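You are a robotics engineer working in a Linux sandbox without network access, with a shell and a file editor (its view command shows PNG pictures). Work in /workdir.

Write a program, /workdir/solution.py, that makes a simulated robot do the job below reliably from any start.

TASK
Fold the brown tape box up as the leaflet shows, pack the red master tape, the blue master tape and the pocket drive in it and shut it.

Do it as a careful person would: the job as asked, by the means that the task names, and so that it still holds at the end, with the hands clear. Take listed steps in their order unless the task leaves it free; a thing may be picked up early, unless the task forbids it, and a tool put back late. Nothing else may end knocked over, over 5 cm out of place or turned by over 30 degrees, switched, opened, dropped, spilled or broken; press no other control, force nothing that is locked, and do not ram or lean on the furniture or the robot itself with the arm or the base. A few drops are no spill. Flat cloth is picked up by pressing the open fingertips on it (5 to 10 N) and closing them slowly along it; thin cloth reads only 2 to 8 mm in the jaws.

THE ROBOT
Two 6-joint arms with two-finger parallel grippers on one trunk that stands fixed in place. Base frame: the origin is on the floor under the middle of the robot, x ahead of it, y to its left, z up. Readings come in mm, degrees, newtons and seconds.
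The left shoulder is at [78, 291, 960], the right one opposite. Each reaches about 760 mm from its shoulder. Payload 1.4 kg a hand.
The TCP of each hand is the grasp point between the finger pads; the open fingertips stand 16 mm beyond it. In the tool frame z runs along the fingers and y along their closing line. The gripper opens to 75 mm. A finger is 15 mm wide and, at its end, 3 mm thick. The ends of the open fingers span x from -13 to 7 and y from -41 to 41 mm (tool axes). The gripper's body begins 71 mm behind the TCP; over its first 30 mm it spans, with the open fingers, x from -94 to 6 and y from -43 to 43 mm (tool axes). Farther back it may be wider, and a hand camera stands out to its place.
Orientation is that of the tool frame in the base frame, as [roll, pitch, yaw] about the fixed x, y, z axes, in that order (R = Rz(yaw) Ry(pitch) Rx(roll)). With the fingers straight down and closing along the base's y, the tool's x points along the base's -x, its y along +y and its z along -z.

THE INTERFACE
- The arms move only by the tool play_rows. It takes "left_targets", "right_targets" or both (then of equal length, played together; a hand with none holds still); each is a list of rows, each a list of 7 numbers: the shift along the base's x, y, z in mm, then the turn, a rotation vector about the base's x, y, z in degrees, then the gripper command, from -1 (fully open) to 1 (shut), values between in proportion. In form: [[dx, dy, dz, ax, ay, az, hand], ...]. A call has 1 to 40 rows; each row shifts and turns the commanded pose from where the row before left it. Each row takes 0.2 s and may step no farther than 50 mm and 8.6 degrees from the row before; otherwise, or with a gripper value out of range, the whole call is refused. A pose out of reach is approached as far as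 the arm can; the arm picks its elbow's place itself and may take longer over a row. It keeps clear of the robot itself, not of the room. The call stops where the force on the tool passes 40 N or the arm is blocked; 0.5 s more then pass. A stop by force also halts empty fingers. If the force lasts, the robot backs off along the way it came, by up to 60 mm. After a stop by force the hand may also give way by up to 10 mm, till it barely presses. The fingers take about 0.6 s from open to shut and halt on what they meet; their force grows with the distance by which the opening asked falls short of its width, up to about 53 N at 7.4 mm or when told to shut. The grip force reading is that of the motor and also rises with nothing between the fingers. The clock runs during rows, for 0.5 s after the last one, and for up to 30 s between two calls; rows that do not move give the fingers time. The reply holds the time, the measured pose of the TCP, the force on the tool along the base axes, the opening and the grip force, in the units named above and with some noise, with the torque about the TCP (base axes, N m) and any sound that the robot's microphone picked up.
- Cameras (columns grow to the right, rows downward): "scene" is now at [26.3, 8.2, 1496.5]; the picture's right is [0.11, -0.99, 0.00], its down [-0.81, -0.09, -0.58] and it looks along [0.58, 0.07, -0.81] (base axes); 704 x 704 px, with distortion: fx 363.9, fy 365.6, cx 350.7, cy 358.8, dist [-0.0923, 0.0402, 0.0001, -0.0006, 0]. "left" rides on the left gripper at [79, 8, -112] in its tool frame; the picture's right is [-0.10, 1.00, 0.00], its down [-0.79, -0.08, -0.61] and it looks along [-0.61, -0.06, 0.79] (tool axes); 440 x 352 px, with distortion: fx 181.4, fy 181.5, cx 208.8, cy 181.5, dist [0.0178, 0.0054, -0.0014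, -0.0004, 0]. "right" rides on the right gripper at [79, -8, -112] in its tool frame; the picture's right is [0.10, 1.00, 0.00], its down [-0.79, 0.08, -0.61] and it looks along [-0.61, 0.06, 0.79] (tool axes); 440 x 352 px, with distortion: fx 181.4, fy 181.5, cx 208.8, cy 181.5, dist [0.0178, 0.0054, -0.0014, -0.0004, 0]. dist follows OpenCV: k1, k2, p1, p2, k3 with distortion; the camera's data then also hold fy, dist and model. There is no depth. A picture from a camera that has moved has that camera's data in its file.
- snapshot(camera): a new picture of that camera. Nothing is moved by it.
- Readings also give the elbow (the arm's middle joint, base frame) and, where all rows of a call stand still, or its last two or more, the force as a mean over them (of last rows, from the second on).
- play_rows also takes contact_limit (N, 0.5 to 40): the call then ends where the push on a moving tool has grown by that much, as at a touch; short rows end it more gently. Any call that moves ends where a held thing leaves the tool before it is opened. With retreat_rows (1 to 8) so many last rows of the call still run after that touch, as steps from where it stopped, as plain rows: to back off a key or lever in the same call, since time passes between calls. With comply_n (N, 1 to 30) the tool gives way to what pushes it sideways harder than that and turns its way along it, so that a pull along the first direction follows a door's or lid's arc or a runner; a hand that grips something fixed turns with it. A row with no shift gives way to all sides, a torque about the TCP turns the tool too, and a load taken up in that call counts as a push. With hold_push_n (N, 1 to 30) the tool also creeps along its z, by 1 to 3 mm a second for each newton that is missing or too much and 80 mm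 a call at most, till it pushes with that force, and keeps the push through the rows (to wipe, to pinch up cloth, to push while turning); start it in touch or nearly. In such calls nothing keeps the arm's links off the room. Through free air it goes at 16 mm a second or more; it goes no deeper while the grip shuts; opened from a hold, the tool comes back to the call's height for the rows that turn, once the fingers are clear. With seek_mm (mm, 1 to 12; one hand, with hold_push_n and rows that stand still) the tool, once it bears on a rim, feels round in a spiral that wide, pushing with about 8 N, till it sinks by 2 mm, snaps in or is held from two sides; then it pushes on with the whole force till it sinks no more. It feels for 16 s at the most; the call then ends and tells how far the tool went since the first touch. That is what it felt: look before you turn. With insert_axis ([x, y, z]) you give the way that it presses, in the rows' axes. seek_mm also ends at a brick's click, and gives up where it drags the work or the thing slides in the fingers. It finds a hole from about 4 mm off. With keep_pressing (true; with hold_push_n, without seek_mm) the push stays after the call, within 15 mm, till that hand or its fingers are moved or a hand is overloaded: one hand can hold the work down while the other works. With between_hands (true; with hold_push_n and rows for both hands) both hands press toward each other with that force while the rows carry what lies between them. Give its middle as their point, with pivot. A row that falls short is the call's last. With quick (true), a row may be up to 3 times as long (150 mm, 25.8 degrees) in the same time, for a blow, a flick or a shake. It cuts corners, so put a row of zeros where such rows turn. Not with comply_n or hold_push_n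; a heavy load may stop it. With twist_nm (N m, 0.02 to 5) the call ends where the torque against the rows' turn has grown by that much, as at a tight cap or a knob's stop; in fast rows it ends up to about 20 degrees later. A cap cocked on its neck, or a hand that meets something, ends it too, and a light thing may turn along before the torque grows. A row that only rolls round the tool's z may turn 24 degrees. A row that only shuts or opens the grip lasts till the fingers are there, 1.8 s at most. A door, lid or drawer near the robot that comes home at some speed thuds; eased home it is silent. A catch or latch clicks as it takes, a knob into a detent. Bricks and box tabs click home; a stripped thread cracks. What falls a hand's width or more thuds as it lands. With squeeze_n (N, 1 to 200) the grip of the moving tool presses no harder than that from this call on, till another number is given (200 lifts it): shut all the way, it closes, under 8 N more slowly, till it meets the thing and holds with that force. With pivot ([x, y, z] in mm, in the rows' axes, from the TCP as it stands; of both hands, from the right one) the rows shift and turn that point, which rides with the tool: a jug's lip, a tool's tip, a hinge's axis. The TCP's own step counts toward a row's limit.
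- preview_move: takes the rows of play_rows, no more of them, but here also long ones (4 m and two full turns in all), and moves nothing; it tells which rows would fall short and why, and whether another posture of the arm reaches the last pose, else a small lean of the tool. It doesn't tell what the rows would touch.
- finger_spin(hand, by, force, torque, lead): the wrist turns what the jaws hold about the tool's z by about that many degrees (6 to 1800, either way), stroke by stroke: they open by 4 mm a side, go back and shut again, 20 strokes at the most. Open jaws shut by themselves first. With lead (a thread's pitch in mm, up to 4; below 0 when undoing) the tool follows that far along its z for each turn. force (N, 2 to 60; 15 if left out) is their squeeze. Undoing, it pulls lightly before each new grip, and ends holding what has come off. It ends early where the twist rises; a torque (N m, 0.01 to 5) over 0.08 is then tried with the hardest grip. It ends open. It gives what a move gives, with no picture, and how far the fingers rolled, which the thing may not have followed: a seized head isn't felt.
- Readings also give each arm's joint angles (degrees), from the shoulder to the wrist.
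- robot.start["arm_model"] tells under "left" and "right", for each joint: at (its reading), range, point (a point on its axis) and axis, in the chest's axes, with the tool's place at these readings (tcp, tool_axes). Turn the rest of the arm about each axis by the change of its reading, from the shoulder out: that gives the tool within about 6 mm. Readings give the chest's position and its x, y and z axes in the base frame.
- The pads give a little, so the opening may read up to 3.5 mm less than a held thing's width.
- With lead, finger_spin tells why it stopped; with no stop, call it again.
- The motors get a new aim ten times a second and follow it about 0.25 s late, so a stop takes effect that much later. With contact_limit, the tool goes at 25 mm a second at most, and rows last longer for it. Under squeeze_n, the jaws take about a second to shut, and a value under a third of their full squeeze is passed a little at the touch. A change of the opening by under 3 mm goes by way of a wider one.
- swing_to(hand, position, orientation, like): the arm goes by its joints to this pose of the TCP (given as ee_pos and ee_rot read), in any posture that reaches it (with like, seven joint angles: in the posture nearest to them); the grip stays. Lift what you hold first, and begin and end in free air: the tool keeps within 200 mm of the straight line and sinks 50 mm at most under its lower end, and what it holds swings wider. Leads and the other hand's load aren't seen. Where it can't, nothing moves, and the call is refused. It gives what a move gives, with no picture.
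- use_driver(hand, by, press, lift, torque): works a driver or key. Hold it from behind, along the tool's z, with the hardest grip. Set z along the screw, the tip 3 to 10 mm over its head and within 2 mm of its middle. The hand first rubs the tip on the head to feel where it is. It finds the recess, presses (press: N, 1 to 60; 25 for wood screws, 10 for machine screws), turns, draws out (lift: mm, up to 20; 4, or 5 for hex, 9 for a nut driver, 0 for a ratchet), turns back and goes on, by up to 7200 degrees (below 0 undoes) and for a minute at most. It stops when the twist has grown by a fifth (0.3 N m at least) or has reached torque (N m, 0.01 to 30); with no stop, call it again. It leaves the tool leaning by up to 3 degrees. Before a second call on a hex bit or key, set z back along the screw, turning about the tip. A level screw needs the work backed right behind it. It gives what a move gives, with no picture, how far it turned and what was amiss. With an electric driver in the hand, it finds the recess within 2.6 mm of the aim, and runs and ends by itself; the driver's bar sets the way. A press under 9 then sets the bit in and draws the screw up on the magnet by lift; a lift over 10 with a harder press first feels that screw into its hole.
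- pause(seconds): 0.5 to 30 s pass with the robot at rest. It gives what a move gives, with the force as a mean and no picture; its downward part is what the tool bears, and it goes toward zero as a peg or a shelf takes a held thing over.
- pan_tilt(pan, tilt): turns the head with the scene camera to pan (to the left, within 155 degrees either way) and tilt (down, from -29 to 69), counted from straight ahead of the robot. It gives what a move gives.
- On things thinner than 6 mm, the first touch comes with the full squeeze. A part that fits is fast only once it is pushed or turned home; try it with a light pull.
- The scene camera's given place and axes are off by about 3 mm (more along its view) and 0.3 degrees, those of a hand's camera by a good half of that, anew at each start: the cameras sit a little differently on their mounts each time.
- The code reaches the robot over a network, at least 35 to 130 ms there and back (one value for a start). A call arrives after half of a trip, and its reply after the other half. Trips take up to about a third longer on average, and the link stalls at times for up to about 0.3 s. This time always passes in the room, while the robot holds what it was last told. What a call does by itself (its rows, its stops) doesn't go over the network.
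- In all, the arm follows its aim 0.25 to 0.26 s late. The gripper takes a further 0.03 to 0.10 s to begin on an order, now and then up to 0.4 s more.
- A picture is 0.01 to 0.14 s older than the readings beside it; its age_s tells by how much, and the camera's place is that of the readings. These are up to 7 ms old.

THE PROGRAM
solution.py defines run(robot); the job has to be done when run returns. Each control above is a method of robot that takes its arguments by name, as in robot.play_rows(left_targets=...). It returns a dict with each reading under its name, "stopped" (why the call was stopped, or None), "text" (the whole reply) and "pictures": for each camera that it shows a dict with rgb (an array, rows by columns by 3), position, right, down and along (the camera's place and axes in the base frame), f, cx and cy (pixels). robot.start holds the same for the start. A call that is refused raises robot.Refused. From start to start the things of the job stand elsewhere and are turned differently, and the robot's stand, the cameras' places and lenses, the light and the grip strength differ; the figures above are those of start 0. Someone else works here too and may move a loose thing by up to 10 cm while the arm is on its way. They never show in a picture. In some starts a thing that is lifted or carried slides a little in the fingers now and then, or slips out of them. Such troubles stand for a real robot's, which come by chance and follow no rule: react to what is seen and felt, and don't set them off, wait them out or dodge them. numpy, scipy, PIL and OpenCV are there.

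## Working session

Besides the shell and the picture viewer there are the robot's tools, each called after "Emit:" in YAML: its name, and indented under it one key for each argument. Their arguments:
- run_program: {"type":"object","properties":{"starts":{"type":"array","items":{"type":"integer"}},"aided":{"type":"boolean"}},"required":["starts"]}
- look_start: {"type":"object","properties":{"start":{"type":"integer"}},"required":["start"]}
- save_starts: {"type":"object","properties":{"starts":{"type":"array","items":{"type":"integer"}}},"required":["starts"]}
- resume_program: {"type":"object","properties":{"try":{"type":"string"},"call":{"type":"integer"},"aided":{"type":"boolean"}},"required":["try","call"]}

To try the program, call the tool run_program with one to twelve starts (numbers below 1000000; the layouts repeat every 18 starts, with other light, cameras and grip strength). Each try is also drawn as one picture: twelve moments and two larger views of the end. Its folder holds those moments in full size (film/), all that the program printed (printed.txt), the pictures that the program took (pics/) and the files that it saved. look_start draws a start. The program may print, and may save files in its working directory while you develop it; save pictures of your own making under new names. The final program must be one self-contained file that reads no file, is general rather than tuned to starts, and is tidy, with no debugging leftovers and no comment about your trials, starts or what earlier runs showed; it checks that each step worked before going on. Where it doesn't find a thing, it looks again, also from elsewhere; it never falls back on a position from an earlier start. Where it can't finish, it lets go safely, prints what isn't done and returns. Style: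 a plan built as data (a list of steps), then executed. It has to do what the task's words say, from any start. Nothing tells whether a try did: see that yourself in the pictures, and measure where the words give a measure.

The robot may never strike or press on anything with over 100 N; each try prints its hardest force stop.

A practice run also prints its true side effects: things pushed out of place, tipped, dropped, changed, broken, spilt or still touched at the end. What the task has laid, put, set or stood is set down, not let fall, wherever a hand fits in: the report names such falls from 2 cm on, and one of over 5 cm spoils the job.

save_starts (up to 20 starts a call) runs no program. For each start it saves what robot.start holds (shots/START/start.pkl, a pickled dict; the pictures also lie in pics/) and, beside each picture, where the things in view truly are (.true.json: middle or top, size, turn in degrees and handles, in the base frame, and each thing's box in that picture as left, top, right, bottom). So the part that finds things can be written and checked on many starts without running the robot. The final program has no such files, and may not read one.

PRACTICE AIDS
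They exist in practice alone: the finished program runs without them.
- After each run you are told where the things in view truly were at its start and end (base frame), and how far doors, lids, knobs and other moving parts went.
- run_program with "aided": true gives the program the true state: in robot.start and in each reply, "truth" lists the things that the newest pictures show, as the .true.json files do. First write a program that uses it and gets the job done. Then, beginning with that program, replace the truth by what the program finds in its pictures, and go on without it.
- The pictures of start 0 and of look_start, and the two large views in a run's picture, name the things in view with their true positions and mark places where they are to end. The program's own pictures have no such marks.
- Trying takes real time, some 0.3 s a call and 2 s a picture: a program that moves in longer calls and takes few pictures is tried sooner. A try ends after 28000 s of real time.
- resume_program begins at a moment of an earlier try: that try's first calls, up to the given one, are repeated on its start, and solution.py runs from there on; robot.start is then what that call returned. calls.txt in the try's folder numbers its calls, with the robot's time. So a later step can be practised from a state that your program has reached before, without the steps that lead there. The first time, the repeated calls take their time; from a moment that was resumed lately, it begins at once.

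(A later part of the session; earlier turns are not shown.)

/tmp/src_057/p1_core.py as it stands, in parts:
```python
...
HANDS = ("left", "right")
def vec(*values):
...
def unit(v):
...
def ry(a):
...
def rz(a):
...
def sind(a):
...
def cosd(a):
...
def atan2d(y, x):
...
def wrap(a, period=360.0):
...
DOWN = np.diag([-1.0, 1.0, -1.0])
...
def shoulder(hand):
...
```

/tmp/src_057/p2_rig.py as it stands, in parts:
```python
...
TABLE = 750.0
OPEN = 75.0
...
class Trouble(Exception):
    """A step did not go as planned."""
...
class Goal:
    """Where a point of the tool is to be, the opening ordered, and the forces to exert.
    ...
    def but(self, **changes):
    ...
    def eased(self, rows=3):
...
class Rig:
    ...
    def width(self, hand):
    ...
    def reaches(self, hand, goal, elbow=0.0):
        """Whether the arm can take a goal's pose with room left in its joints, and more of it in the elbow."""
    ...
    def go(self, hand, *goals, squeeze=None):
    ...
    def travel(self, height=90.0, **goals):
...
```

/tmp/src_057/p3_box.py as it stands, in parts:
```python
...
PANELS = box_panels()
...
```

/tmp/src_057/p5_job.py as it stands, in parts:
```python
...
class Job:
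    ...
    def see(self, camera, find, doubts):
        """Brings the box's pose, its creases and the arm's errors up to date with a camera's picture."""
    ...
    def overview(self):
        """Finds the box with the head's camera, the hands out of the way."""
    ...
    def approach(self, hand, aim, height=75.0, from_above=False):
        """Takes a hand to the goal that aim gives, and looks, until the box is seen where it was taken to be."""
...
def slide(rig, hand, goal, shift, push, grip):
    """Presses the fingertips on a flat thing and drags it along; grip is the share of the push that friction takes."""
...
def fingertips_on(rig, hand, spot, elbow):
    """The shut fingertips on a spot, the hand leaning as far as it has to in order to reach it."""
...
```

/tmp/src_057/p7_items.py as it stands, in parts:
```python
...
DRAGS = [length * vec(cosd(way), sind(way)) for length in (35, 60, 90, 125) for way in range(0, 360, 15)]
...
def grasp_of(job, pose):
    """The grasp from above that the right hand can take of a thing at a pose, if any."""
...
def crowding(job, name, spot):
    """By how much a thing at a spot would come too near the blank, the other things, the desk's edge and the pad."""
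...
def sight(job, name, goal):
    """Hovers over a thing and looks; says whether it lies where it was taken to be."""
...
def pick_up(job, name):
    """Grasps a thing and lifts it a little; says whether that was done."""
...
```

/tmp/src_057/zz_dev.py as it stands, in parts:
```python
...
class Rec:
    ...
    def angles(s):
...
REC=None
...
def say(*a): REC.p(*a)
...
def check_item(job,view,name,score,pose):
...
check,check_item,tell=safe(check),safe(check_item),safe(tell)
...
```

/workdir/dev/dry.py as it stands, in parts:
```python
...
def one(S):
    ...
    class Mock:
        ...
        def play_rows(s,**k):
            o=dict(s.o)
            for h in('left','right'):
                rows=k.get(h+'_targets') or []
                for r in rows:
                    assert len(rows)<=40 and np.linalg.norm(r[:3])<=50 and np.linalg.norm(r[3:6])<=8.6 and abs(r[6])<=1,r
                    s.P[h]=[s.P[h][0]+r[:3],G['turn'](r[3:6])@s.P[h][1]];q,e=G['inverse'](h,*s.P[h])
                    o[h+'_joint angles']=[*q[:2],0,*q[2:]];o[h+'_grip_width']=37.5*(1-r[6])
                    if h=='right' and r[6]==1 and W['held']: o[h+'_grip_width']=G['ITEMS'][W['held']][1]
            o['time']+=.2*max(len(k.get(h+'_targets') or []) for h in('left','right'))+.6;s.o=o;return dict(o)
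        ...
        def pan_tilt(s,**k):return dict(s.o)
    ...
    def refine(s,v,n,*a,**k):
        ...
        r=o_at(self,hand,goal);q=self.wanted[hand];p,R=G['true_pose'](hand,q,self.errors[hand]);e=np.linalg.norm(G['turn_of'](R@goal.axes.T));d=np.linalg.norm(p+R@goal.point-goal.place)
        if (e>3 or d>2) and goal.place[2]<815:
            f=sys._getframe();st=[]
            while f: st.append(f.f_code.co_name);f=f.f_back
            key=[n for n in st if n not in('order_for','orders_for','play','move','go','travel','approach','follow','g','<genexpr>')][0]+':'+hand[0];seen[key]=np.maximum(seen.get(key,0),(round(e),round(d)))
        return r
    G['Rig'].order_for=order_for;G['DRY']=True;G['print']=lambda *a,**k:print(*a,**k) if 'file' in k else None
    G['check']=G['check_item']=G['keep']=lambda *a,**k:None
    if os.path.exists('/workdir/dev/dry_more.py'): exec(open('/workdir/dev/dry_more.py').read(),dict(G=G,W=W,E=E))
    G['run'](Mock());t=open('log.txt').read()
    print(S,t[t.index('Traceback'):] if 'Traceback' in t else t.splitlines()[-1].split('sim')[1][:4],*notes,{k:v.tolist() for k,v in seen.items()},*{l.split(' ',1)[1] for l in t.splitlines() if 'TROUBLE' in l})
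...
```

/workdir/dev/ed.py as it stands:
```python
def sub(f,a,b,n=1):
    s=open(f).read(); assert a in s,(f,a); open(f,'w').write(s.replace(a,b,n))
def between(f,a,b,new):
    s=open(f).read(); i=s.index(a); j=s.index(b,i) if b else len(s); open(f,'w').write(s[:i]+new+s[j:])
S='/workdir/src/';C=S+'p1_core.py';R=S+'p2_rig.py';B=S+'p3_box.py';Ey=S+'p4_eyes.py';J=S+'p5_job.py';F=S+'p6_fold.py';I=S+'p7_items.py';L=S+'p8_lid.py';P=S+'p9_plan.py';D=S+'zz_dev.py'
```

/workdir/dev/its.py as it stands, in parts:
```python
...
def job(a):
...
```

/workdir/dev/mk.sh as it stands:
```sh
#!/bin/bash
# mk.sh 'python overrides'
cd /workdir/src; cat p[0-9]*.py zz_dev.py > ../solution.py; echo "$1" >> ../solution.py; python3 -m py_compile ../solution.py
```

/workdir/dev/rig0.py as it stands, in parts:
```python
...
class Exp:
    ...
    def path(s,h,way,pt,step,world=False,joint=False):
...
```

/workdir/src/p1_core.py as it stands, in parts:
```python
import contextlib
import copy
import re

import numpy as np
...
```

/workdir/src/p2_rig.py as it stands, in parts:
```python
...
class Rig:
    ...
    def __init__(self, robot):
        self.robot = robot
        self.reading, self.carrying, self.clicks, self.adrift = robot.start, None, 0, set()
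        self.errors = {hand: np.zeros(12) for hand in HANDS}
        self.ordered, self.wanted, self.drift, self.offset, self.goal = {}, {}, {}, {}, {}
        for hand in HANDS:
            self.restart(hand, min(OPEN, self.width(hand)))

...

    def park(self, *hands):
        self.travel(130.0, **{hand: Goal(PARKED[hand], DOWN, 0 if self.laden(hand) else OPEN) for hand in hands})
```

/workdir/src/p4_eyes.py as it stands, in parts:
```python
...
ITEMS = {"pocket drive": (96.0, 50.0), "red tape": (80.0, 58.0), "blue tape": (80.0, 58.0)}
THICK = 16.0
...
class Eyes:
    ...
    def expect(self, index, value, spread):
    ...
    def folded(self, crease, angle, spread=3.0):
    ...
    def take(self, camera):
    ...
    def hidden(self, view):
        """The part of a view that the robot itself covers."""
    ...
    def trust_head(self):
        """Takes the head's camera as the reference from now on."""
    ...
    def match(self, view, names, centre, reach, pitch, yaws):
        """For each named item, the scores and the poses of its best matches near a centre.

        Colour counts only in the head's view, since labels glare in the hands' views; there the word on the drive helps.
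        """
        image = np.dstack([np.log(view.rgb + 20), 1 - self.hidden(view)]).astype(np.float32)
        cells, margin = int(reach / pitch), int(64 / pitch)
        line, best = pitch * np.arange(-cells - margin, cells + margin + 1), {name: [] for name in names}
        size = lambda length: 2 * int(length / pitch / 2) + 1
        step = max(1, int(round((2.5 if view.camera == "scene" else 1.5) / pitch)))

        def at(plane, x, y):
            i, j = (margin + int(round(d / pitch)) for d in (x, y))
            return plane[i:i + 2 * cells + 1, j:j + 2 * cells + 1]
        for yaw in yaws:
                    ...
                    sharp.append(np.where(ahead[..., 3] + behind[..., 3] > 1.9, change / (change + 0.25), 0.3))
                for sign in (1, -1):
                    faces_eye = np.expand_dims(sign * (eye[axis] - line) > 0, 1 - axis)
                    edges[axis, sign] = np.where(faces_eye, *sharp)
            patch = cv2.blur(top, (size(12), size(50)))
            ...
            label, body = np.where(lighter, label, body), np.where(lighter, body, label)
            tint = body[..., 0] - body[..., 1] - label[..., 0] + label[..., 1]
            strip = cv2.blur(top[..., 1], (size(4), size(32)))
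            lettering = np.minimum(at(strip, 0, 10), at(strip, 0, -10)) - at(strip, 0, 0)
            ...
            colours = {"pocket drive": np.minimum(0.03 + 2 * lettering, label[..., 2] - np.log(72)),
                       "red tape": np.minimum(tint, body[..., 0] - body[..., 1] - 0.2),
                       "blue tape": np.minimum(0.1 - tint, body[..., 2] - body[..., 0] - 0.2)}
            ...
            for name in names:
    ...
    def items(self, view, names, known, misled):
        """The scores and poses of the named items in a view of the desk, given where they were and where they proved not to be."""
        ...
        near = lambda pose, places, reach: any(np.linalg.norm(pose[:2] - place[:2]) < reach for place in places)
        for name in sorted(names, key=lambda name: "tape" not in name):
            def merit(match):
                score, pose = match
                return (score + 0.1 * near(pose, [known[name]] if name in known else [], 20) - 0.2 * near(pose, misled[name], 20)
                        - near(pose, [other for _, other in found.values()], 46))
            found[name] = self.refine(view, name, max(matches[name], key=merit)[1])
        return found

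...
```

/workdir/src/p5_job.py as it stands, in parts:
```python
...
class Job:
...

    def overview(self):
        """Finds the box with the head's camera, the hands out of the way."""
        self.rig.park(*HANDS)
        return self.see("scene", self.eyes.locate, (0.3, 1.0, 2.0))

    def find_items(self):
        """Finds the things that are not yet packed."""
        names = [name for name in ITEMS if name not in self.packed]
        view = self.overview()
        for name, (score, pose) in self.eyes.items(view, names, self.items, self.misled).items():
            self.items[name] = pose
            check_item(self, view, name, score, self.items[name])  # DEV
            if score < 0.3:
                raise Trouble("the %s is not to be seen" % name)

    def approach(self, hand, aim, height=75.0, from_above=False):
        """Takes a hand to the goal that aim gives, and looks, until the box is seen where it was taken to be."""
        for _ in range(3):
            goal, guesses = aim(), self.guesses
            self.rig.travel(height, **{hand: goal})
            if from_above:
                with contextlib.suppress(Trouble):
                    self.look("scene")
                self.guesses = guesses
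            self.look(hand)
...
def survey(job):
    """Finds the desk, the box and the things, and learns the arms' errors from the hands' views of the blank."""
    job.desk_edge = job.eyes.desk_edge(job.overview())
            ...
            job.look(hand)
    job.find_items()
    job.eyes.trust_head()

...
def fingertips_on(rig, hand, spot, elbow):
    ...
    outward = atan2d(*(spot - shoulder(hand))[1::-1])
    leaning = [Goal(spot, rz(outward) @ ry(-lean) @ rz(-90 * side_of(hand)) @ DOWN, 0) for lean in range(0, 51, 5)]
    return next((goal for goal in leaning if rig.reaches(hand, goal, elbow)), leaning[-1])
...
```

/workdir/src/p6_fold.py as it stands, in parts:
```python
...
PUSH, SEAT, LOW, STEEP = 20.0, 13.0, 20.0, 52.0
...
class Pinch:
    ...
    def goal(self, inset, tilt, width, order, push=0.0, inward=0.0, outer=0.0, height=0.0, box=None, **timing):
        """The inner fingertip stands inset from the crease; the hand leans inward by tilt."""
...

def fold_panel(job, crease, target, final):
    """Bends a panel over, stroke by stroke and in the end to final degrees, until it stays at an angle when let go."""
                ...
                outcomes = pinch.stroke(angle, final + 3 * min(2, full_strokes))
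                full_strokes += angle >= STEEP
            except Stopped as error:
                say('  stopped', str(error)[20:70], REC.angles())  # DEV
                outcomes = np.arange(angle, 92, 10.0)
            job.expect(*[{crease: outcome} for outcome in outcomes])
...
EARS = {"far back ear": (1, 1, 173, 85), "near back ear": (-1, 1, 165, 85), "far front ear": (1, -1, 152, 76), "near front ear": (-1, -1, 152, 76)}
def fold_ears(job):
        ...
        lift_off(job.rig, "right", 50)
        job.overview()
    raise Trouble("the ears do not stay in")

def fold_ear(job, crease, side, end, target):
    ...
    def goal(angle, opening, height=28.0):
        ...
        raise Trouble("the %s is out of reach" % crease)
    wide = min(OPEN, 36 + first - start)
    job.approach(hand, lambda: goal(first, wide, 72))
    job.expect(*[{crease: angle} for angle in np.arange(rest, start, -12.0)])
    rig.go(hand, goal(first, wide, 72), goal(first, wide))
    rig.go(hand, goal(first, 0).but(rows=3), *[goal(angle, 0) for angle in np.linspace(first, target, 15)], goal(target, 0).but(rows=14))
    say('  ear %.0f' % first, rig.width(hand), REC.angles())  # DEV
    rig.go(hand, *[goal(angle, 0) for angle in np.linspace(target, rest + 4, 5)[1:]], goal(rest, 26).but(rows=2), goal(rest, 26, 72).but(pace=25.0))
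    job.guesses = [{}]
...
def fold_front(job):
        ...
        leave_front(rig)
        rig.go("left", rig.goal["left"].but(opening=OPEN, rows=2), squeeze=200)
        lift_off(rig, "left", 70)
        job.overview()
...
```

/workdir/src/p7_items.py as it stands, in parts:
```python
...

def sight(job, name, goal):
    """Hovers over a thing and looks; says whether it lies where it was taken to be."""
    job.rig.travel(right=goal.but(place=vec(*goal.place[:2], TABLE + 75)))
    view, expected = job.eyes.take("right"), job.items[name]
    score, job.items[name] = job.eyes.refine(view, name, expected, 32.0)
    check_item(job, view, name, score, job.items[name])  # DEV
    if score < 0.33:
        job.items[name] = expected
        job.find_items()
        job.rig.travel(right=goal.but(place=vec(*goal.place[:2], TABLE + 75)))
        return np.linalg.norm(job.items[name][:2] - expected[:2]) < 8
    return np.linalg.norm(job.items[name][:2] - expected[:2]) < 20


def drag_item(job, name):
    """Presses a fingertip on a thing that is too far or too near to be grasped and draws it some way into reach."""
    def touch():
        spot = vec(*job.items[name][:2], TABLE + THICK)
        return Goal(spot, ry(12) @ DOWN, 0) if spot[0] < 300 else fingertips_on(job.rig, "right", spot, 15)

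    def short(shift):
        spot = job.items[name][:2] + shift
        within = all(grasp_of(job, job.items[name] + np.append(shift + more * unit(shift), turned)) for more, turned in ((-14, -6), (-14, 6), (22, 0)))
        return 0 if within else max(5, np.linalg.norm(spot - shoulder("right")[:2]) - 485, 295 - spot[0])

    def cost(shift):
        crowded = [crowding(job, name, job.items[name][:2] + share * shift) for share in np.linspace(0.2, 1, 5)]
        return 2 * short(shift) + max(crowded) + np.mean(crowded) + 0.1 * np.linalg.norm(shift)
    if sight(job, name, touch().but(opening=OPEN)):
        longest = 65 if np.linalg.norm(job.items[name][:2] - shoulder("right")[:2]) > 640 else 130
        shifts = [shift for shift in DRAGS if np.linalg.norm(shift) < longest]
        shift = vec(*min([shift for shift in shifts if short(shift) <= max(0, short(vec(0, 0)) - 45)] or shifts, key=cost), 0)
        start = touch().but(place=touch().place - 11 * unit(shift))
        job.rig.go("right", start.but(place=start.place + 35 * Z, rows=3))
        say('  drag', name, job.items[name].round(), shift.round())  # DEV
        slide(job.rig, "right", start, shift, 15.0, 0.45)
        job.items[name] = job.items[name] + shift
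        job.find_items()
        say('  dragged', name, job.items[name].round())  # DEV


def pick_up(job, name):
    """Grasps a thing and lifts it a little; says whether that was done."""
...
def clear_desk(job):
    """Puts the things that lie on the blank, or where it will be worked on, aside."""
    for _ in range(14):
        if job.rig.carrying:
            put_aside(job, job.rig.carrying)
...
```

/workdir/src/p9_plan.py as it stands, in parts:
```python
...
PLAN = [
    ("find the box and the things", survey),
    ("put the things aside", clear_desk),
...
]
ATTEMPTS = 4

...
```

```bash
cd /workdir; cat > /tmp/e.py <<'EOF'
import sys;sys.path.insert(0,'/workdir/dev')
from ed import *
# head turns
sub(R,'''        self.reading, self.carrying, self.clicks, self.adrift = robot.start, None, 0, set()
''','''        self.reading, self.carrying, self.clicks, self.adrift = robot.start, None, 0, set()
        self.head_turns = itertools.cycle([vec(*robot.start["head pan, tilt"]) + way for way in ((-14, -4), (12, 3), (0, 0))])
''')
sub(C,"import copy\n","import copy\nimport itertools\n")
sub(R,'''    def park(self''','''    def turn_head(self):
        pan, tilt = next(self.head_turns)
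        self.reading = self.robot.pan_tilt(pan=float(pan), tilt=float(min(tilt, 69)))

    def park(self''')
between(J,"    def overview(self):","    def approach(",'''    def overview(self):
        """Finds the box with the head's camera, the hands out of the way; where that fails, the head turns and looks again."""
        self.rig.park(*HANDS)
        for doubts in ((0.3, 1.0, 2.0), (0.3,)):
            with contextlib.suppress(Trouble):
                return self.see("scene", self.eyes.locate, doubts)
            self.rig.turn_head()
        return self.see("scene", self.eyes.locate, (0.3,))

    def find_items(self):
        """Finds the things that are not yet packed; a faint match is taken only when other views show no better one."""
        names = [name for name in ITEMS if name not in self.packed]
        for least in (0.3, 0.3, 0.2):
            view = self.overview()
            found = self.eyes.items(view, names, self.items, self.misled)
            [check_item(self, view, name, *found[name]) for name in names]  # DEV
            unseen = [name for name in names if found[name][0] < least]
            if not unseen:
                self.items.update({name: pose for name, (_, pose) in found.items()})
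                return
            self.rig.turn_head()
        raise Trouble("the %s is not to be seen" % unseen[0])

''')
sub(J,"Finds the desk, the box and the things, and","Finds the desk and the box, and")
sub(J,"    job.find_items()\n    job.eyes.trust_head()","    job.overview()\n    job.eyes.trust_head()")
sub(P,"find the box and the things","find the box")
sub(P,"ATTEMPTS = 4","ATTEMPTS = 6")
sub(J,"for lean in range(0, 51, 5)]","for lean in range(0, 64, 3)]")
# colours
sub(Ey,'''        image = np.dstack([np.log(view.rgb + 20), 1 - self.hidden(view)]).astype(np.float32)
        cells, margin''','''        clipped = 4 * np.maximum(view.rgb - 235, 0) * (view.camera == "scene")
        image = np.dstack([np.log(view.rgb + clipped + 20), 1 - self.hidden(view)]).astype(np.float32)
        cells, margin''')
sub(Ey,'''np.minimum(tint, body[..., 0] - body[..., 1] - 0.2),''','''np.minimum(tint, body[..., 0] - body[..., 1] - 0.2 - np.maximum(yellow - 0.1, 0)),''')
sub(Ey,'''            tint = body[..., 0] - body[..., 1] - label[..., 0] + label[..., 1]
''','''            tint, yellow = body[..., 0] - body[..., 1] - label[..., 0] + label[..., 1], body[..., 1] - body[..., 2]
''')
# sight
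between(I,"def sight(","def pick_up(",'''def sight(job, name, goal):
    """Hovers over a thing and looks; says whether it lies where it was taken to be. In doubt the head's camera decides."""
    hover, expected = goal.but(place=vec(*goal.place[:2], TABLE + 75)), job.items[name]
    job.rig.travel(right=hover)
    view = job.eyes.take("right")
    score, found = job.eyes.refine(view, name, expected, 32.0)
    check_item(job, view, name, score, found)  # DEV
    if score > (0.33 if alike(found, expected, 15) else 0.58):
        job.items[name] = found
        return alike(found, expected, 20)
    job.find_items()
    job.rig.travel(right=hover)
    return alike(job.items[name], expected, 8)


def alike(pose, other, reach):
    return np.linalg.norm(pose[:2] - other[:2]) < reach and abs(wrap(pose[2] - other[2], 180)) < 1.6 * reach


def touching(job, spot, height=THICK, elbow=15):
    """The right hand's shut fingertips over a spot of the desk."""
    place = vec(*spot[:2], TABLE + height)
    return Goal(place, ry(12) @ DOWN, 0) if spot[0] < 300 else fingertips_on(job.rig, "right", place, elbow)


def drag_cost(job, name, shift):
    crowded = [crowding(job, name, job.items[name][:2] + share * shift) for share in np.linspace(0.2, 1, 5)]
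    return max(crowded) + np.mean(crowded) + 0.1 * np.linalg.norm(shift)


def drag_item(job, name):
    """Presses a fingertip on a thing and drags it to where it can be grasped, or toward there."""
    pose = job.items[name]

    def short(shift):
        spot = pose[:2] + shift
        within = all(grasp_of(job, pose + np.append(shift + more * unit(shift), turned)) for more, turned in ((-14, -6), (-14, 6), (22, 0)))
        return 0 if within else max(5, np.linalg.norm(spot - shoulder("right")[:2]) - 485, 295 - spot[0])
    useful = [shift for shift in DRAGS if short(shift) <= max(0, short(vec(0, 0)) - 45)] or DRAGS
    shift = min(useful, key=lambda shift: 2 * short(shift) + drag_cost(job, name, shift))
    slide_item(job, name, touching(job, pose[:2] - 11 * unit(shift)), shift, 15.0)


def hook_item(job, name):
    """Draws a thing in by its far edge with the slanting finger, since the outstretched arm presses too lightly to drag it.

    The stroke is so short that a finger that slips stays on top of the thing.
    """
    pose = job.items[name]
    inward = atan2d(*(shoulder("right") - pose)[1::-1])
    way = min((vec(cosd(inward + off), sind(inward + off)) for off in (0, -12, 12)), key=lambda way: round(drag_cost(job, name, 45 * way)))
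    half = 0.5 / np.max(np.abs(way @ rz(pose[2])[:2, :2]) / ITEMS[name])
    starts = [touching(job, pose[:2] - back * way, THICK - 3, 4) for back in np.arange(half + 12, 0, -3)]
    start = next((goal for goal in starts if job.rig.reaches("right", goal, 4)), starts[-1])
    say('  hook half %.0f back %.0f lean %.0f' % (half, np.linalg.norm(start.place[:2] - pose[:2]), np.degrees(np.arccos(-start.axes[2, 2]))))  # DEV
    slide_item(job, name, start, way * (np.linalg.norm(start.place[:2] - pose[:2]) + half - 18), 7.0)


def slide_item(job, name, start, shift, push):
    job.rig.go("right", start.but(place=start.place + 35 * Z, rows=3))
    say('  drag', name, job.items[name].round(), shift.round())  # DEV
    slide(job.rig, "right", start, vec(*shift, 0), push, 0.45)
    job.items[name] = job.items[name] + vec(*shift, 0)
    job.find_items()
    say('  dragged', name, job.items[name].round(), [(t['centre'], t['yaw'], t['tilt']) for t in REC.items if np.hypot(*(job.items[name][:2] - t['centre'][:2])) < 60])  # DEV


def draw_in(job, name):
    """Brings a thing that is too far or too near to be grasped some way into reach."""
    if sight(job, name, touching(job, job.items[name]).but(opening=OPEN)):
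        far = np.linalg.norm(job.items[name][:2] - shoulder("right")[:2]) > 640
        (hook_item if far else drag_item)(job, name)


''')
sub(I,"        drag_item(job, name)\n        return False","        draw_in(job, name)\n        return False")
sub(I,'''    for _ in range(14):
        if job.rig.carrying:''','''    if not job.rig.carrying:
        job.find_items()
    for _ in range(16):
        if job.rig.carrying:''')
# ears
sub(F,'''                full_strokes += angle >= STEEP
''','''                full_strokes += angle >= STEEP
                if angle >= STEEP:
                    bend_ears_back(job, crease)
''')
sub(F,'''def fold_panel(job''','''def bend_ears_back(job, side):
    """A side that is pressed over brings its ears down on the blank, which bends them back a little."""
    for name in EARS:
        if PANELS[name][0] == side:
            job.eyes.folded(name, -6, 5.0)


def fold_panel(job''')
sub(F,"    wide = min(OPEN, 36 + first - start)\n","    wide = min(OPEN, 44 + 1.6 * (first - start))\n")
sub(F,'''    job.expect(*[{crease: angle} for angle in np.arange(rest, start, -12.0)])
    rig.go(hand, goal(first, wide, 72), goal(first, wide))
    rig.go(hand, goal(first, 0).but(rows=3), *[goal(angle, 0) for angle in np.linspace(first, target, 15)], goal(target, 0).but(rows=14))
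    say('  ear %.0f' % first, rig.width(hand), REC.angles())  # DEV
''','''    job.expect(*[{crease: angle} for angle in np.arange(rest, min(start, 0) - 26, -12.0)])
    rig.go(hand, goal(first, wide, 72), goal(first, wide))
    for way in ([goal(first, 0).but(rows=3), goal(first, 0).but(rows=2)],
                [*[goal(angle, 0) for angle in np.linspace(first, target, 15)], goal(target, 0).but(rows=14)]):
        rig.go(hand, *way)
        say('  ear %.0f %.0f' % (start, first), rig.width(hand), REC.angles())  # DEV
        if rig.width(hand) < 0.8:
            raise Trouble("the %s is not in the jaws" % crease)
''')
sub(F,'''        rig.go("left", rig.goal["left"].but(opening=OPEN, rows=2), squeeze=200)
''','''        rig.go("left", rig.goal["left"].eased())
        rig.go("left", rig.goal["left"].but(opening=OPEN, rows=2), squeeze=200)
''')
sub('/workdir/dev/dry.py',"o[h+'_grip_width']=37.5*(1-r[6])","o[h+'_grip_width']=max(2.,37.5*(1-r[6]))")
EOF
python3 /tmp/e.py; cat dev/dry_more.py 2>/dev/null; dev/mk.sh 'OVERRIDE=0;GO_ON=False;ATTEMPTS=3'; (python3 dev/dry.py 0 17 6 9 &  OMP_NUM_THREADS=1 python3 dev/its.py '05?' | cut -c1-200; wait)
```

```text
0  108 drag put drag drag drag put dragbox fS:53 nS:45 fW:53 nW:43 fl:53 put put put {'lock_front:r': [3, 0]}
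17  102 drag drag put dragbox fS:53 nS:29 fW:53 nW:31 fl:53 put put put {'lock_front:r': [5, 0], 'set_down:r': [4, 0]}
6  104 put drag drag drag dragbox fS:53 nS:29 fW:53 nW:31 fl:53 put put put {'lock_front:r': [5, 0], 'set_down:r': [4, 0]}
9  101 drag put put dragbox fS:53 nS:45 fW:53 nW:43 fl:53 put put put {'lock_front:r': [6, 0]}
((52, 68), 623) ['red tape 0.57 [ 474. -346.  171.] [18. -3.  0.]']
((52, 68), 653) ['red tape 0.56 [ 475. -334.  172.] [14. -3.  2.]']
((52, 71), 36) ['blue tape 0.41 [ 506. -360.  117.] [ 6.  4. -2.]']
((53, 63), 59) ['pocket drive 0.35 [476. -89. 162.] [ 1. -3.  0.]']
((54, 20), 39) ['pocket drive 0.40 [ 485. -126.   38.] [-8.  4.  7.]']
((55, 20), 39) ['pocket drive 0.42 [ 487. -126.   44.] [-7.  4. 12.]']
((56, 82), 44) ['pocket drive 0.47 [ 601. -250.  136.] [  2.  -8. -18.]']
((56, 85), 16) ['pocket drive 0.43 [ 591. -267.   81.] [-0.  2. 23.]']
((57, 103), 16) ['pocket drive 0.42 [ 589. -267.   62.] [-2.  2.  4.]']
((57, 105), 604) ['pocket drive 0.65 [440. -25.  89.] [ 35. 338.  89.]']
((57, 90), 61) ['blue tape 0.43 [ 614. -130.  103.] [ -6. -11. -15.]']
157 views
```

```bash
cd /workdir; cat > /tmp/e.py <<'EOF'
import sys;sys.path.insert(0,'/workdir/dev')
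from ed import *
sub(Ey,'''        for name in sorted(names, key=lambda name: "tape" not in name):
''','''        packed = [pose for name, pose in known.items() if name not in names]
        for name in sorted(names, key=lambda name: "tape" not in name):
''')
sub(Ey,"near(pose, [other for _, other in found.values()], 46))","near(pose, packed + [other for _, other in found.values()], 46))")
EOF
python3 /tmp/e.py; dev/mk.sh 'OVERRIDE=0;GO_ON=False;ATTEMPTS=2;STOP=2'; python3 dev/dry.py 0
```

```text
0  140 drag put drag drag drag put {}
```

Emit:
run_program:
  starts: [107,17,35,0,18,90]
  aided: true

```text
start 107: the program ran to its end; ended at 96 s after 49 calls; force stops 0; side effects: master tape is still touched; picture: runs/058_start107/film.png
truly, at the start (base frame, mm): brown tape box middle [497.0, 71.0, 751.0], turned 4.0 degrees; master tape middle [485.0, -302.0, 758.0], turned -7.0 degrees; brown tape box inside top [496.0, 73.0, 753.0], turned 4.0 degrees; master tape middle [592.0, -222.0, 758.0], turned 120.0 degrees; pocket drive middle [731.0, -131.0, 758.0], turned 126.0 degrees; brown tape box left side middle [380.0, 63.0, 751.0], turned to 0.0 degrees (shut 90.0, open 0.0); brown tape box left back ear middle [372.0, 185.0, 751.0], turned to 0.0 degrees (shut 90.0, open 0.0); brown tape box left front ear middle [388.0, -59.0, 751.0], turned to -0.0 degrees (shut 90.0, open 0.0); brown tape box back wall middle [488.0, 193.0, 751.0], turned to -0.0 degrees (shut 90.0, open 0.0); brown tape box front wall middle [505.0, -51.0, 751.0], turned to -0.0 degrees (shut 90.0, open 0.0); brown tape box left lid wing middle [373.0, 306.0, 751.0], turned to 0.0 degrees (shut 90.0, open 0.0); brown tape box wall top middle [507.0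, -79.0, 751.0], turned to -0.0 degrees (shut 90.0, open 0.0); brown tape box inner wall middle [509.0, -108.0, 751.0], turned to 0.0 degrees (shut 90.0, open 0.0); brown tape box lid middle [480.0, 310.0, 751.0], turned to 0.0 degrees (shut 90.0, open 0.0); brown tape box right side middle [613.0, 79.0, 751.0], turned to 0.0 degrees (shut 90.0, open 0.0); brown tape box right back ear middle [605.0, 201.0, 751.0], turned to 0.0 degrees (shut 90.0, open 0.0)
truly, at the end (base frame, mm): brown tape box middle [497.0, 71.0, 751.0], turned 4.0 degrees; master tape middle [431.0, -361.0, 758.0], turned -84.0 degrees; brown tape box inside top [496.0, 73.0, 753.0], turned 4.0 degrees; master tape middle [470.0, -412.0, 839.0], turned 0.0 degrees; pocket drive middle [731.0, -131.0, 758.0], turned 126.0 degrees; brown tape box left lid wing middle [373.0, 306.0, 751.0], turned to 0.0 degrees (shut 90.0, open 0.0); brown tape box inner wall middle [509.0, -108.0, 751.0], turned to 0.0 degrees (shut 90.0, open 0.0); brown tape box lid flap middle [473.0, 422.0, 751.0], turned to 0.0 degrees (shut 90.0, open 0.0); brown tape box wall top middle [507.0, -79.0, 751.0], turned to -0.0 degrees (shut 90.0, open 0.0); brown tape box lid middle [480.0, 310.0, 751.0], turned to 0.0 degrees (shut 90.0, open 0.0); brown tape box left front ear middle [388.0, -59.0, 751.0], turned to -0.0 degrees (shut 90.0, open 0.0); brown tape box front wall middle [505.0, -51.0, 751.0], turned to -0.0 degrees (shut 90.0, open 0.0); brown tape box left back ear middle [372.0, 185.0, 751.0], turned to 0.0 degrees (shut 90.0, open 0.0); brown tape box right front ear middle [622.0, -43.0, 751.0], turned to -0.0 degrees (shut 90.0, open 0.0); brown tape box back wall middle [488.0, 193.0, 751.0], turned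 to -0.0 degrees (shut 90.0, open 0.0); brown tape box right lid wing middle [587.0, 321.0, 751.0], turned to 0.0 degrees (shut 90.0, open 0.0)
truly, parts that move: brown tape box left side turns from 90 (shut) to 0 (open) degrees: 0 at the start, 0 to 0 on the way, 0 at the end; brown tape box left back ear turns from 90 (shut) to 0 (open) degrees: 0 at the start, 0 to 0 on the way, 0 at the end; brown tape box left front ear turns from 90 (shut) to 0 (open) degrees: -0 at the start, -0 to -0 on the way, -0 at the end; brown tape box back wall turns from 90 (shut) to 0 (open) degrees: -0 at the start, -0 to -0 on the way, -0 at the end; brown tape box front wall turns from 90 (shut) to 0 (open) degrees: -0 at the start, -0 to -0 on the way, -0 at the end; brown tape box left lid wing turns from 90 (shut) to 0 (open) degrees: 0 at the start, 0 to 0 on the way, 0 at the end; brown tape box wall top turns from 90 (shut) to 0 (open) degrees: -0 at the start, -0 to -0 on the way, -0 at the end; brown tape box inner wall turns from 90 (shut) to 0 (open) degrees: 0 at the start, 0 to 0 on the way, 0 at the end
trouble: the blue tape came down on something
trouble: the blue tape came down on something
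Not done: put the things aside (the blue tape came down on something).

start 17: the program ran to its end; ended at 142 s after 68 calls; force stops 0; side effects: none; picture: runs/058_start17/film.png
truly, at the start (base frame, mm): brown tape box middle [497.0, 71.0, 751.0], turned 4.0 degrees; master tape middle [485.0, -302.0, 758.0], turned -7.0 degrees; brown tape box inside top [496.0, 73.0, 753.0], turned 4.0 degrees; master tape middle [592.0, -222.0, 758.0], turned 120.0 degrees; pocket drive middle [731.0, -131.0, 758.0], turned 126.0 degrees; brown tape box left side middle [380.0, 63.0, 751.0], turned to 0.0 degrees (shut 90.0, open 0.0); brown tape box left back ear middle [372.0, 185.0, 751.0], turned to 0.0 degrees (shut 90.0, open 0.0); brown tape box left front ear middle [388.0, -59.0, 751.0], turned to -0.0 degrees (shut 90.0, open 0.0); brown tape box inner wall middle [509.0, -108.0, 751.0], turned to 0.0 degrees (shut 90.0, open 0.0); brown tape box back wall middle [488.0, 193.0, 751.0], turned to -0.0 degrees (shut 90.0, open 0.0); brown tape box left lid wing middle [373.0, 306.0, 751.0], turned to 0.0 degrees (shut 90.0, open 0.0); brown tape box wall top middle [507.0, -79.0, 751.0], turned to -0.0 degrees (shut 90.0, open 0.0); brown tape box front wall middle [505.0, -51.0, 751.0], turned to -0.0 degrees (shut 90.0, open 0.0); brown tape box lid middle [480.0, 310.0, 751.0], turned to 0.0 degrees (shut 90.0, open 0.0); brown tape box right side middle [613.0, 79.0, 751.0], turned to 0.0 degrees (shut 90.0, open 0.0); brown tape box right back ear middle [605.0, 201.0, 751.0], turned to 0.0 degrees (shut 90.0, open 0.0)
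truly, at the end (base frame, mm): brown tape box middle [491.0, 71.0, 752.0], turned 3.0 degrees; master tape middle [485.0, -302.0, 758.0], turned -7.0 degrees; brown tape box inside top [491.0, 73.0, 753.0], turned 3.0 degrees; pocket drive middle [633.0, -154.0, 758.0], turned 122.0 degrees; brown tape box right front ear middle [614.0, -46.0, 752.0], turned to 0.0 degrees (shut 90.0, open 0.0); brown tape box inner wall middle [499.0, -108.0, 751.0], turned to 0.0 degrees (shut 90.0, open 0.0); brown tape box wall top middle [498.0, -80.0, 751.0], turned to 0.0 degrees (shut 90.0, open 0.0); brown tape box front wall middle [497.0, -51.0, 751.0], turned to -0.0 degrees (shut 90.0, open 0.0); brown tape box right side middle [608.0, 77.0, 752.0], turned to 0.0 degrees (shut 90.0, open 0.0); brown tape box left front ear middle [380.0, -56.0, 751.0], turned to -0.0 degrees (shut 90.0, open 0.0); brown tape box left lid wing middle [373.0, 309.0, 751.0], turned to 0.0 degrees (shut 90.0, open 0.0); brown tape box lid flap middle [475.0, 423.0, 751.0], turned to 0.0 degrees (shut 90.0, open 0.0); brown tape box left side middle [374.0, 66.0, 752.0], turned to 0.0 degrees (shut 90.0, open 0.0); brown tape box right back ear middle [602.0, 198.0, 752.0], turned to 0.0 degrees (shut 90.0, open 0.0); brown tape box lid middle [480.0, 310.0, 751.0], turned to 0.0 degrees (shut 90.0, open 0.0); mobile phone middle [905.0, -414.0, 757.0], turned -2.0 degrees
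truly, parts that move: brown tape box left side turns from 90 (shut) to 0 (open) degrees: 0 at the start, 0 to 0 on the way, 0 at the end; brown tape box left back ear turns from 90 (shut) to 0 (open) degrees: 0 at the start, 0 to 0 on the way, 0 at the end; brown tape box left front ear turns from 90 (shut) to 0 (open) degrees: -0 at the start, -0 to -0 on the way, -0 at the end; brown tape box inner wall turns from 90 (shut) to 0 (open) degrees: 0 at the start, 0 to 0 on the way, 0 at the end; brown tape box back wall turns from 90 (shut) to 0 (open) degrees: -0 at the start, -0 to -0 on the way, -0 at the end; brown tape box left lid wing turns from 90 (shut) to 0 (open) degrees: 0 at the start, 0 to 0 on the way, 0 at the end; brown tape box wall top turns from 90 (shut) to 0 (open) degrees: -0 at the start, -0 to -0 on the way, 0 at the end; brown tape box front wall turns from 90 (shut) to 0 (open) degrees: -0 at the start, -0 to -0 on the way, -0 at the end
trouble: a move was stopped: stopped in row 18 (right hand): the arm was blocked (hand on something outside); the commanded pose is now the measured one
trouble: a move was stopped: stopped in row 18 (right hand): the arm was blocked (hand on something outside); the commanded pose is now the measured one
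Not done: put the things aside (a move was stopped: stopped in row 18 (right hand): the arm was blocked (hand on something outside); the commanded pose is now the measured one).

start 35: the program ran to its end; ended at 84 s after 45 calls; force stops 0; side effects: none; picture: runs/058_start35/film.png
truly, at the start (base frame, mm): brown tape box middle [497.0, 71.0, 751.0], turned 4.0 degrees; master tape middle [485.0, -302.0, 758.0], turned -7.0 degrees; brown tape box inside top [496.0, 73.0, 753.0], turned 4.0 degrees; master tape middle [592.0, -222.0, 758.0], turned 120.0 degrees; pocket drive middle [731.0, -131.0, 758.0], turned 126.0 degrees; brown tape box left side middle [380.0, 63.0, 751.0], turned to 0.0 degrees (shut 90.0, open 0.0); brown tape box left back ear middle [372.0, 185.0, 751.0], turned to 0.0 degrees (shut 90.0, open 0.0); brown tape box left front ear middle [388.0, -59.0, 751.0], turned to -0.0 degrees (shut 90.0, open 0.0); brown tape box back wall middle [488.0, 193.0, 751.0], turned to -0.0 degrees (shut 90.0, open 0.0); brown tape box left lid wing middle [373.0, 306.0, 751.0], turned to 0.0 degrees (shut 90.0, open 0.0); brown tape box front wall middle [505.0, -51.0, 751.0], turned to -0.0 degrees (shut 90.0, open 0.0); brown tape box wall top middle [507.0, -79.0, 751.0], turned to -0.0 degrees (shut 90.0, open 0.0); brown tape box lid middle [480.0, 310.0, 751.0], turned to 0.0 degrees (shut 90.0, open 0.0); brown tape box inner wall middle [509.0, -108.0, 751.0], turned to 0.0 degrees (shut 90.0, open 0.0); brown tape box right side middle [613.0, 79.0, 751.0], turned to 0.0 degrees (shut 90.0, open 0.0); brown tape box right back ear middle [605.0, 201.0, 751.0], turned to 0.0 degrees (shut 90.0, open 0.0)
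truly, at the end (base frame, mm): brown tape box middle [489.0, 72.0, 752.0], turned 2.0 degrees; master tape middle [485.0, -302.0, 758.0], turned -7.0 degrees; brown tape box inside top [489.0, 74.0, 753.0], turned 2.0 degrees; master tape middle [592.0, -222.0, 758.0], turned 120.0 degrees; pocket drive middle [629.0, -149.0, 758.0], turned 122.0 degrees; brown tape box right front ear middle [610.0, -46.0, 752.0], turned to 0.0 degrees (shut 90.0, open 0.0); brown tape box inner wall middle [496.0, -108.0, 752.0], turned to -0.0 degrees (shut 90.0, open 0.0); brown tape box wall top middle [494.0, -79.0, 752.0], turned to -0.0 degrees (shut 90.0, open 0.0); brown tape box front wall middle [493.0, -50.0, 752.0], turned to 0.0 degrees (shut 90.0, open 0.0); brown tape box right side middle [606.0, 76.0, 752.0], turned to 0.0 degrees (shut 90.0, open 0.0); brown tape box left front ear middle [376.0, -55.0, 752.0], turned to 0.0 degrees (shut 90.0, open 0.0); brown tape box left lid wing middle [373.0, 311.0, 751.0], turned to 0.0 degrees (shut 90.0, open 0.0); brown tape box lid flap middle [476.0, 423.0, 751.0], turned to 0.0 degrees (shut 90.0, open 0.0); brown tape box left side middle [372.0, 68.0, 752.0], turned to 0.0 degrees (shut 90.0, open 0.0); brown tape box right back ear middle [601.0, 198.0, 752.0], turned to 0.0 degrees (shut 90.0, open 0.0); brown tape box lid middle [480.0, 311.0, 751.0], turned to 0.0 degrees (shut 90.0, open 0.0)
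truly, parts that move: brown tape box left side turns from 90 (shut) to 0 (open) degrees: 0 at the start, 0 to 0 on the way, 0 at the end; brown tape box left back ear turns from 90 (shut) to 0 (open) degrees: 0 at the start, 0 to 0 on the way, 0 at the end; brown tape box left front ear turns from 90 (shut) to 0 (open) degrees: -0 at the start, -0 to -0 on the way, 0 at the end; brown tape box back wall turns from 90 (shut) to 0 (open) degrees: -0 at the start, -0 to -0 on the way, -0 at the end; brown tape box left lid wing turns from 90 (shut) to 0 (open) degrees: 0 at the start, 0 to 0 on the way, 0 at the end; brown tape box front wall turns from 90 (shut) to 0 (open) degrees: -0 at the start, -0 to -0 on the way, 0 at the end; brown tape box wall top turns from 90 (shut) to 0 (open) degrees: -0 at the start, -0 to -0 on the way, -0 at the end; brown tape box lid turns from 90 (shut) to 0 (open) degrees: 0 at the start, 0 to 0 on the way, 0 at the end
trouble: a move was stopped: stopped in row 18 (right hand): the arm was blocked (hand on something outside); the commanded pose is now the measured one
trouble: a move was stopped: stopped in row 19 (right hand): the arm was blocked (hand on something outside); the commanded pose is now the measured one
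Not done: put the things aside (a move was stopped: stopped in row 19 (right hand): the arm was blocked (hand on something outside); the commanded pose is now the measured one).

start 0: the program ran to its end; ended at 188 s after 91 calls; force stops 0; side effects: none; picture: runs/058_start0/film.png
truly, at the start (base frame, mm): brown tape box middle [473.0, 196.0, 751.0], turned -17.0 degrees; master tape middle [380.0, -229.0, 758.0], turned -100.0 degrees; brown tape box inside top [474.0, 197.0, 753.0], turned -17.0 degrees; master tape middle [735.0, -81.0, 758.0], turned -60.0 degrees; pocket drive middle [519.0, -97.0, 758.0], turned 22.0 degrees; brown tape box left front ear middle [325.0, 113.0, 751.0], turned to -0.0 degrees (shut 90.0, open 0.0); brown tape box left side middle [361.0, 230.0, 751.0], turned to 0.0 degrees (shut 90.0, open 0.0); brown tape box front wall middle [437.0, 79.0, 751.0], turned to -0.0 degrees (shut 90.0, open 0.0); brown tape box wall top middle [428.0, 51.0, 751.0], turned to 0.0 degrees (shut 90.0, open 0.0); brown tape box inner wall middle [420.0, 24.0, 751.0], turned to 0.0 degrees (shut 90.0, open 0.0); brown tape box left back ear middle [398.0, 347.0, 751.0], turned to 0.0 degrees (shut 90.0, open 0.0); brown tape box back wall middle [509.0, 312.0, 751.0], turned to -0.0 degrees (shut 90.0, open 0.0); brown tape box right front ear middle [548.0, 44.0, 751.0], turned to -0.0 degrees (shut 90.0, open 0.0); brown tape box right side middle [585.0, 161.0, 751.0], turned to 0.0 degrees (shut 90.0, open 0.0); brown tape box left lid wing middle [443.0, 459.0, 751.0], turned to 0.0 degrees (shut 90.0, open 0.0); brown tape box right back ear middle [621.0, 277.0, 751.0], turned to 0.0 degrees (shut 90.0,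 open 0.0)
truly, at the end (base frame, mm): brown tape box middle [473.0, 196.0, 751.0], turned -17.0 degrees; master tape middle [380.0, -229.0, 758.0], turned -100.0 degrees; brown tape box inside top [474.0, 197.0, 753.0], turned -17.0 degrees; master tape middle [379.0, -407.0, 758.0], turned 0.0 degrees; pocket drive middle [459.0, -329.0, 758.0], turned 1.0 degrees; brown tape box left back ear middle [398.0, 347.0, 751.0], turned to 0.0 degrees (shut 90.0, open 0.0); brown tape box left lid wing middle [443.0, 459.0, 751.0], turned to 0.0 degrees (shut 90.0, open 0.0); brown tape box left side middle [361.0, 230.0, 751.0], turned to 0.0 degrees (shut 90.0, open 0.0); brown tape box back wall middle [509.0, 312.0, 751.0], turned to -0.0 degrees (shut 90.0, open 0.0); brown tape box left front ear middle [325.0, 113.0, 751.0], turned to -0.0 degrees (shut 90.0, open 0.0); brown tape box lid middle [544.0, 424.0, 751.0], turned to 0.0 degrees (shut 90.0, open 0.0)
truly, parts that move: brown tape box left front ear turns from 90 (shut) to 0 (open) degrees: -0 at the start, -0 to -0 on the way, -0 at the end; brown tape box left side turns from 90 (shut) to 0 (open) degrees: 0 at the start, 0 to 0 on the way, 0 at the end; brown tape box front wall turns from 90 (shut) to 0 (open) degrees: -0 at the start, -0 to -0 on the way, -0 at the end; brown tape box wall top turns from 90 (shut) to 0 (open) degrees: 0 at the start, 0 to 0 on the way, 0 at the end; brown tape box inner wall turns from 90 (shut) to 0 (open) degrees: 0 at the start, 0 to 0 on the way, 0 at the end; brown tape box left back ear turns from 90 (shut) to 0 (open) degrees: 0 at the start, 0 to 0 on the way, 0 at the end; brown tape box back wall turns from 90 (shut) to 0 (open) degrees: -0 at the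 start, -0 to -0 on the way, -0 at the end; brown tape box right front ear turns from 90 (shut) to 0 (open) degrees: -0 at the start, -0 to -0 on the way, -0 at the end
trouble: a move was stopped: stopped in row 19 (right hand): the arm was blocked (hand on something outside); the commanded pose is now the measured one
The box is folded, packed and shut.

start 18: the program ran to its end; ended at 189 s after 91 calls; force stops 0; side effects: none; picture: runs/058_start18/film.png
truly, at the start (base frame, mm): brown tape box middle [473.0, 196.0, 751.0], turned -17.0 degrees; master tape middle [379.0, -229.0, 758.0], turned -100.0 degrees; brown tape box inside top [474.0, 197.0, 753.0], turned -17.0 degrees; master tape middle [735.0, -82.0, 758.0], turned -60.0 degrees; pocket drive middle [519.0, -97.0, 758.0], turned 22.0 degrees; brown tape box left front ear middle [325.0, 113.0, 751.0], turned to -0.0 degrees (shut 90.0, open 0.0); brown tape box left side middle [361.0, 230.0, 751.0], turned to 0.0 degrees (shut 90.0, open 0.0); brown tape box front wall middle [437.0, 79.0, 751.0], turned to -0.0 degrees (shut 90.0, open 0.0); brown tape box wall top middle [428.0, 51.0, 751.0], turned to 0.0 degrees (shut 90.0, open 0.0); brown tape box inner wall middle [420.0, 24.0, 751.0], turned to 0.0 degrees (shut 90.0, open 0.0); brown tape box left back ear middle [398.0, 347.0, 751.0], turned to 0.0 degrees (shut 90.0, open 0.0); brown tape box right front ear middle [548.0, 44.0, 751.0], turned to -0.0 degrees (shut 90.0, open 0.0); brown tape box back wall middle [509.0, 312.0, 751.0], turned to -0.0 degrees (shut 90.0, open 0.0); brown tape box right side middle [585.0, 161.0, 751.0], turned to 0.0 degrees (shut 90.0, open 0.0); brown tape box right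 back ear middle [621.0, 277.0, 751.0], turned to 0.0 degrees (shut 90.0, open 0.0); brown tape box left lid wing middle [443.0, 459.0, 751.0], turned to 0.0 degrees (shut 90.0, open 0.0)
truly, at the end (base frame, mm): brown tape box middle [473.0, 196.0, 751.0], turned -17.0 degrees; master tape middle [379.0, -229.0, 758.0], turned -100.0 degrees; brown tape box inside top [474.0, 197.0, 753.0], turned -17.0 degrees; master tape middle [462.0, -431.0, 758.0], turned -1.0 degrees; pocket drive middle [461.0, -312.0, 758.0], turned 0.0 degrees; brown tape box left back ear middle [398.0, 347.0, 751.0], turned to 0.0 degrees (shut 90.0, open 0.0); brown tape box left lid wing middle [443.0, 459.0, 751.0], turned to 0.0 degrees (shut 90.0, open 0.0); brown tape box left side middle [361.0, 230.0, 751.0], turned to 0.0 degrees (shut 90.0, open 0.0); brown tape box back wall middle [509.0, 312.0, 751.0], turned to -0.0 degrees (shut 90.0, open 0.0); brown tape box left front ear middle [325.0, 113.0, 751.0], turned to -0.0 degrees (shut 90.0, open 0.0); brown tape box lid middle [544.0, 424.0, 751.0], turned to 0.0 degrees (shut 90.0, open 0.0)
truly, parts that move: brown tape box left front ear turns from 90 (shut) to 0 (open) degrees: -0 at the start, -0 to -0 on the way, -0 at the end; brown tape box left side turns from 90 (shut) to 0 (open) degrees: 0 at the start, 0 to 0 on the way, 0 at the end; brown tape box front wall turns from 90 (shut) to 0 (open) degrees: -0 at the start, -0 to -0 on the way, -0 at the end; brown tape box wall top turns from 90 (shut) to 0 (open) degrees: 0 at the start, 0 to 0 on the way, 0 at the end; brown tape box inner wall turns from 90 (shut) to 0 (open) degrees: 0 at the start, 0 to 0 on the way, 0 at the end; brown tape box left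 back ear turns from 90 (shut) to 0 (open) degrees: 0 at the start, 0 to 0 on the way, 0 at the end; brown tape box right front ear turns from 90 (shut) to 0 (open) degrees: -0 at the start, -0 to -0 on the way, -0 at the end; brown tape box back wall turns from 90 (shut) to 0 (open) degrees: -0 at the start, -0 to -0 on the way, -0 at the end
trouble: a move was stopped: stopped in row 18 (right hand): the arm was blocked (hand on something outside); the commanded pose is now the measured one
The box is folded, packed and shut.

start 90: the program ran to its end; ended at 192 s after 91 calls; force stops 0; side effects: none; picture: runs/058_start90/film.png
truly, at the start (base frame, mm): brown tape box middle [473.0, 196.0, 751.0], turned -17.0 degrees; master tape middle [379.0, -229.0, 758.0], turned -100.0 degrees; brown tape box inside top [474.0, 197.0, 753.0], turned -17.0 degrees; master tape middle [735.0, -82.0, 758.0], turned -60.0 degrees; pocket drive middle [519.0, -97.0, 758.0], turned 22.0 degrees; brown tape box left side middle [361.0, 230.0, 751.0], turned to 0.0 degrees (shut 90.0, open 0.0); brown tape box left front ear middle [325.0, 113.0, 751.0], turned to -0.0 degrees (shut 90.0, open 0.0); brown tape box front wall middle [437.0, 79.0, 751.0], turned to -0.0 degrees (shut 90.0, open 0.0); brown tape box wall top middle [428.0, 51.0, 751.0], turned to 0.0 degrees (shut 90.0, open 0.0); brown tape box left back ear middle [398.0, 347.0, 751.0], turned to 0.0 degrees (shut 90.0, open 0.0); brown tape box inner wall middle [420.0, 24.0, 751.0], turned to 0.0 degrees (shut 90.0, open 0.0); brown tape box back wall middle [509.0, 312.0, 751.0], turned to -0.0 degrees (shut 90.0, open 0.0); brown tape box right side middle [585.0, 161.0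, 751.0], turned to 0.0 degrees (shut 90.0, open 0.0); brown tape box right front ear middle [548.0, 44.0, 751.0], turned to -0.0 degrees (shut 90.0, open 0.0); brown tape box right back ear middle [621.0, 277.0, 751.0], turned to 0.0 degrees (shut 90.0, open 0.0); brown tape box left lid wing middle [443.0, 459.0, 751.0], turned to 0.0 degrees (shut 90.0, open 0.0)
truly, at the end (base frame, mm): brown tape box middle [473.0, 196.0, 751.0], turned -17.0 degrees; master tape middle [379.0, -229.0, 758.0], turned -100.0 degrees; brown tape box inside top [474.0, 197.0, 753.0], turned -17.0 degrees; master tape middle [385.0, -403.0, 758.0], turned 1.0 degrees; pocket drive middle [462.0, -326.0, 758.0], turned 1.0 degrees; brown tape box left back ear middle [398.0, 347.0, 751.0], turned to 0.0 degrees (shut 90.0, open 0.0); brown tape box left lid wing middle [443.0, 459.0, 751.0], turned to 0.0 degrees (shut 90.0, open 0.0); brown tape box left side middle [361.0, 230.0, 751.0], turned to 0.0 degrees (shut 90.0, open 0.0); brown tape box back wall middle [509.0, 312.0, 751.0], turned to -0.0 degrees (shut 90.0, open 0.0); brown tape box lid middle [544.0, 424.0, 751.0], turned to 0.0 degrees (shut 90.0, open 0.0); brown tape box left front ear middle [325.0, 113.0, 751.0], turned to -0.0 degrees (shut 90.0, open 0.0)
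truly, parts that move: brown tape box left side turns from 90 (shut) to 0 (open) degrees: 0 at the start, 0 to 0 on the way, 0 at the end; brown tape box left front ear turns from 90 (shut) to 0 (open) degrees: -0 at the start, -0 to -0 on the way, -0 at the end; brown tape box front wall turns from 90 (shut) to 0 (open) degrees: -0 at the start, -0 to -0 on the way, -0 at the end; brown tape box wall top turns from 90 (shut) to 0 (open) degrees: 0 at the start, 0 to 0 on the way, 0 at the end; brown tape box left back ear turns from 90 (shut) to 0 (open) degrees: 0 at the start, 0 to 0 on the way, 0 at the end; brown tape box inner wall turns from 90 (shut) to 0 (open) degrees: 0 at the start, 0 to 0 on the way, 0 at the end; brown tape box back wall turns from 90 (shut) to 0 (open) degrees: -0 at the start, -0 to -0 on the way, -0 at the end; brown tape box right side turns from 90 (shut) to 0 (open) degrees: 0 at the start, 0 to 0 on the way, 0 at the end
trouble: a move was stopped: stopped in row 19 (right hand): the arm was blocked (hand on something outside); the commanded pose is now the measured one
The box is folded, packed and shut.
```

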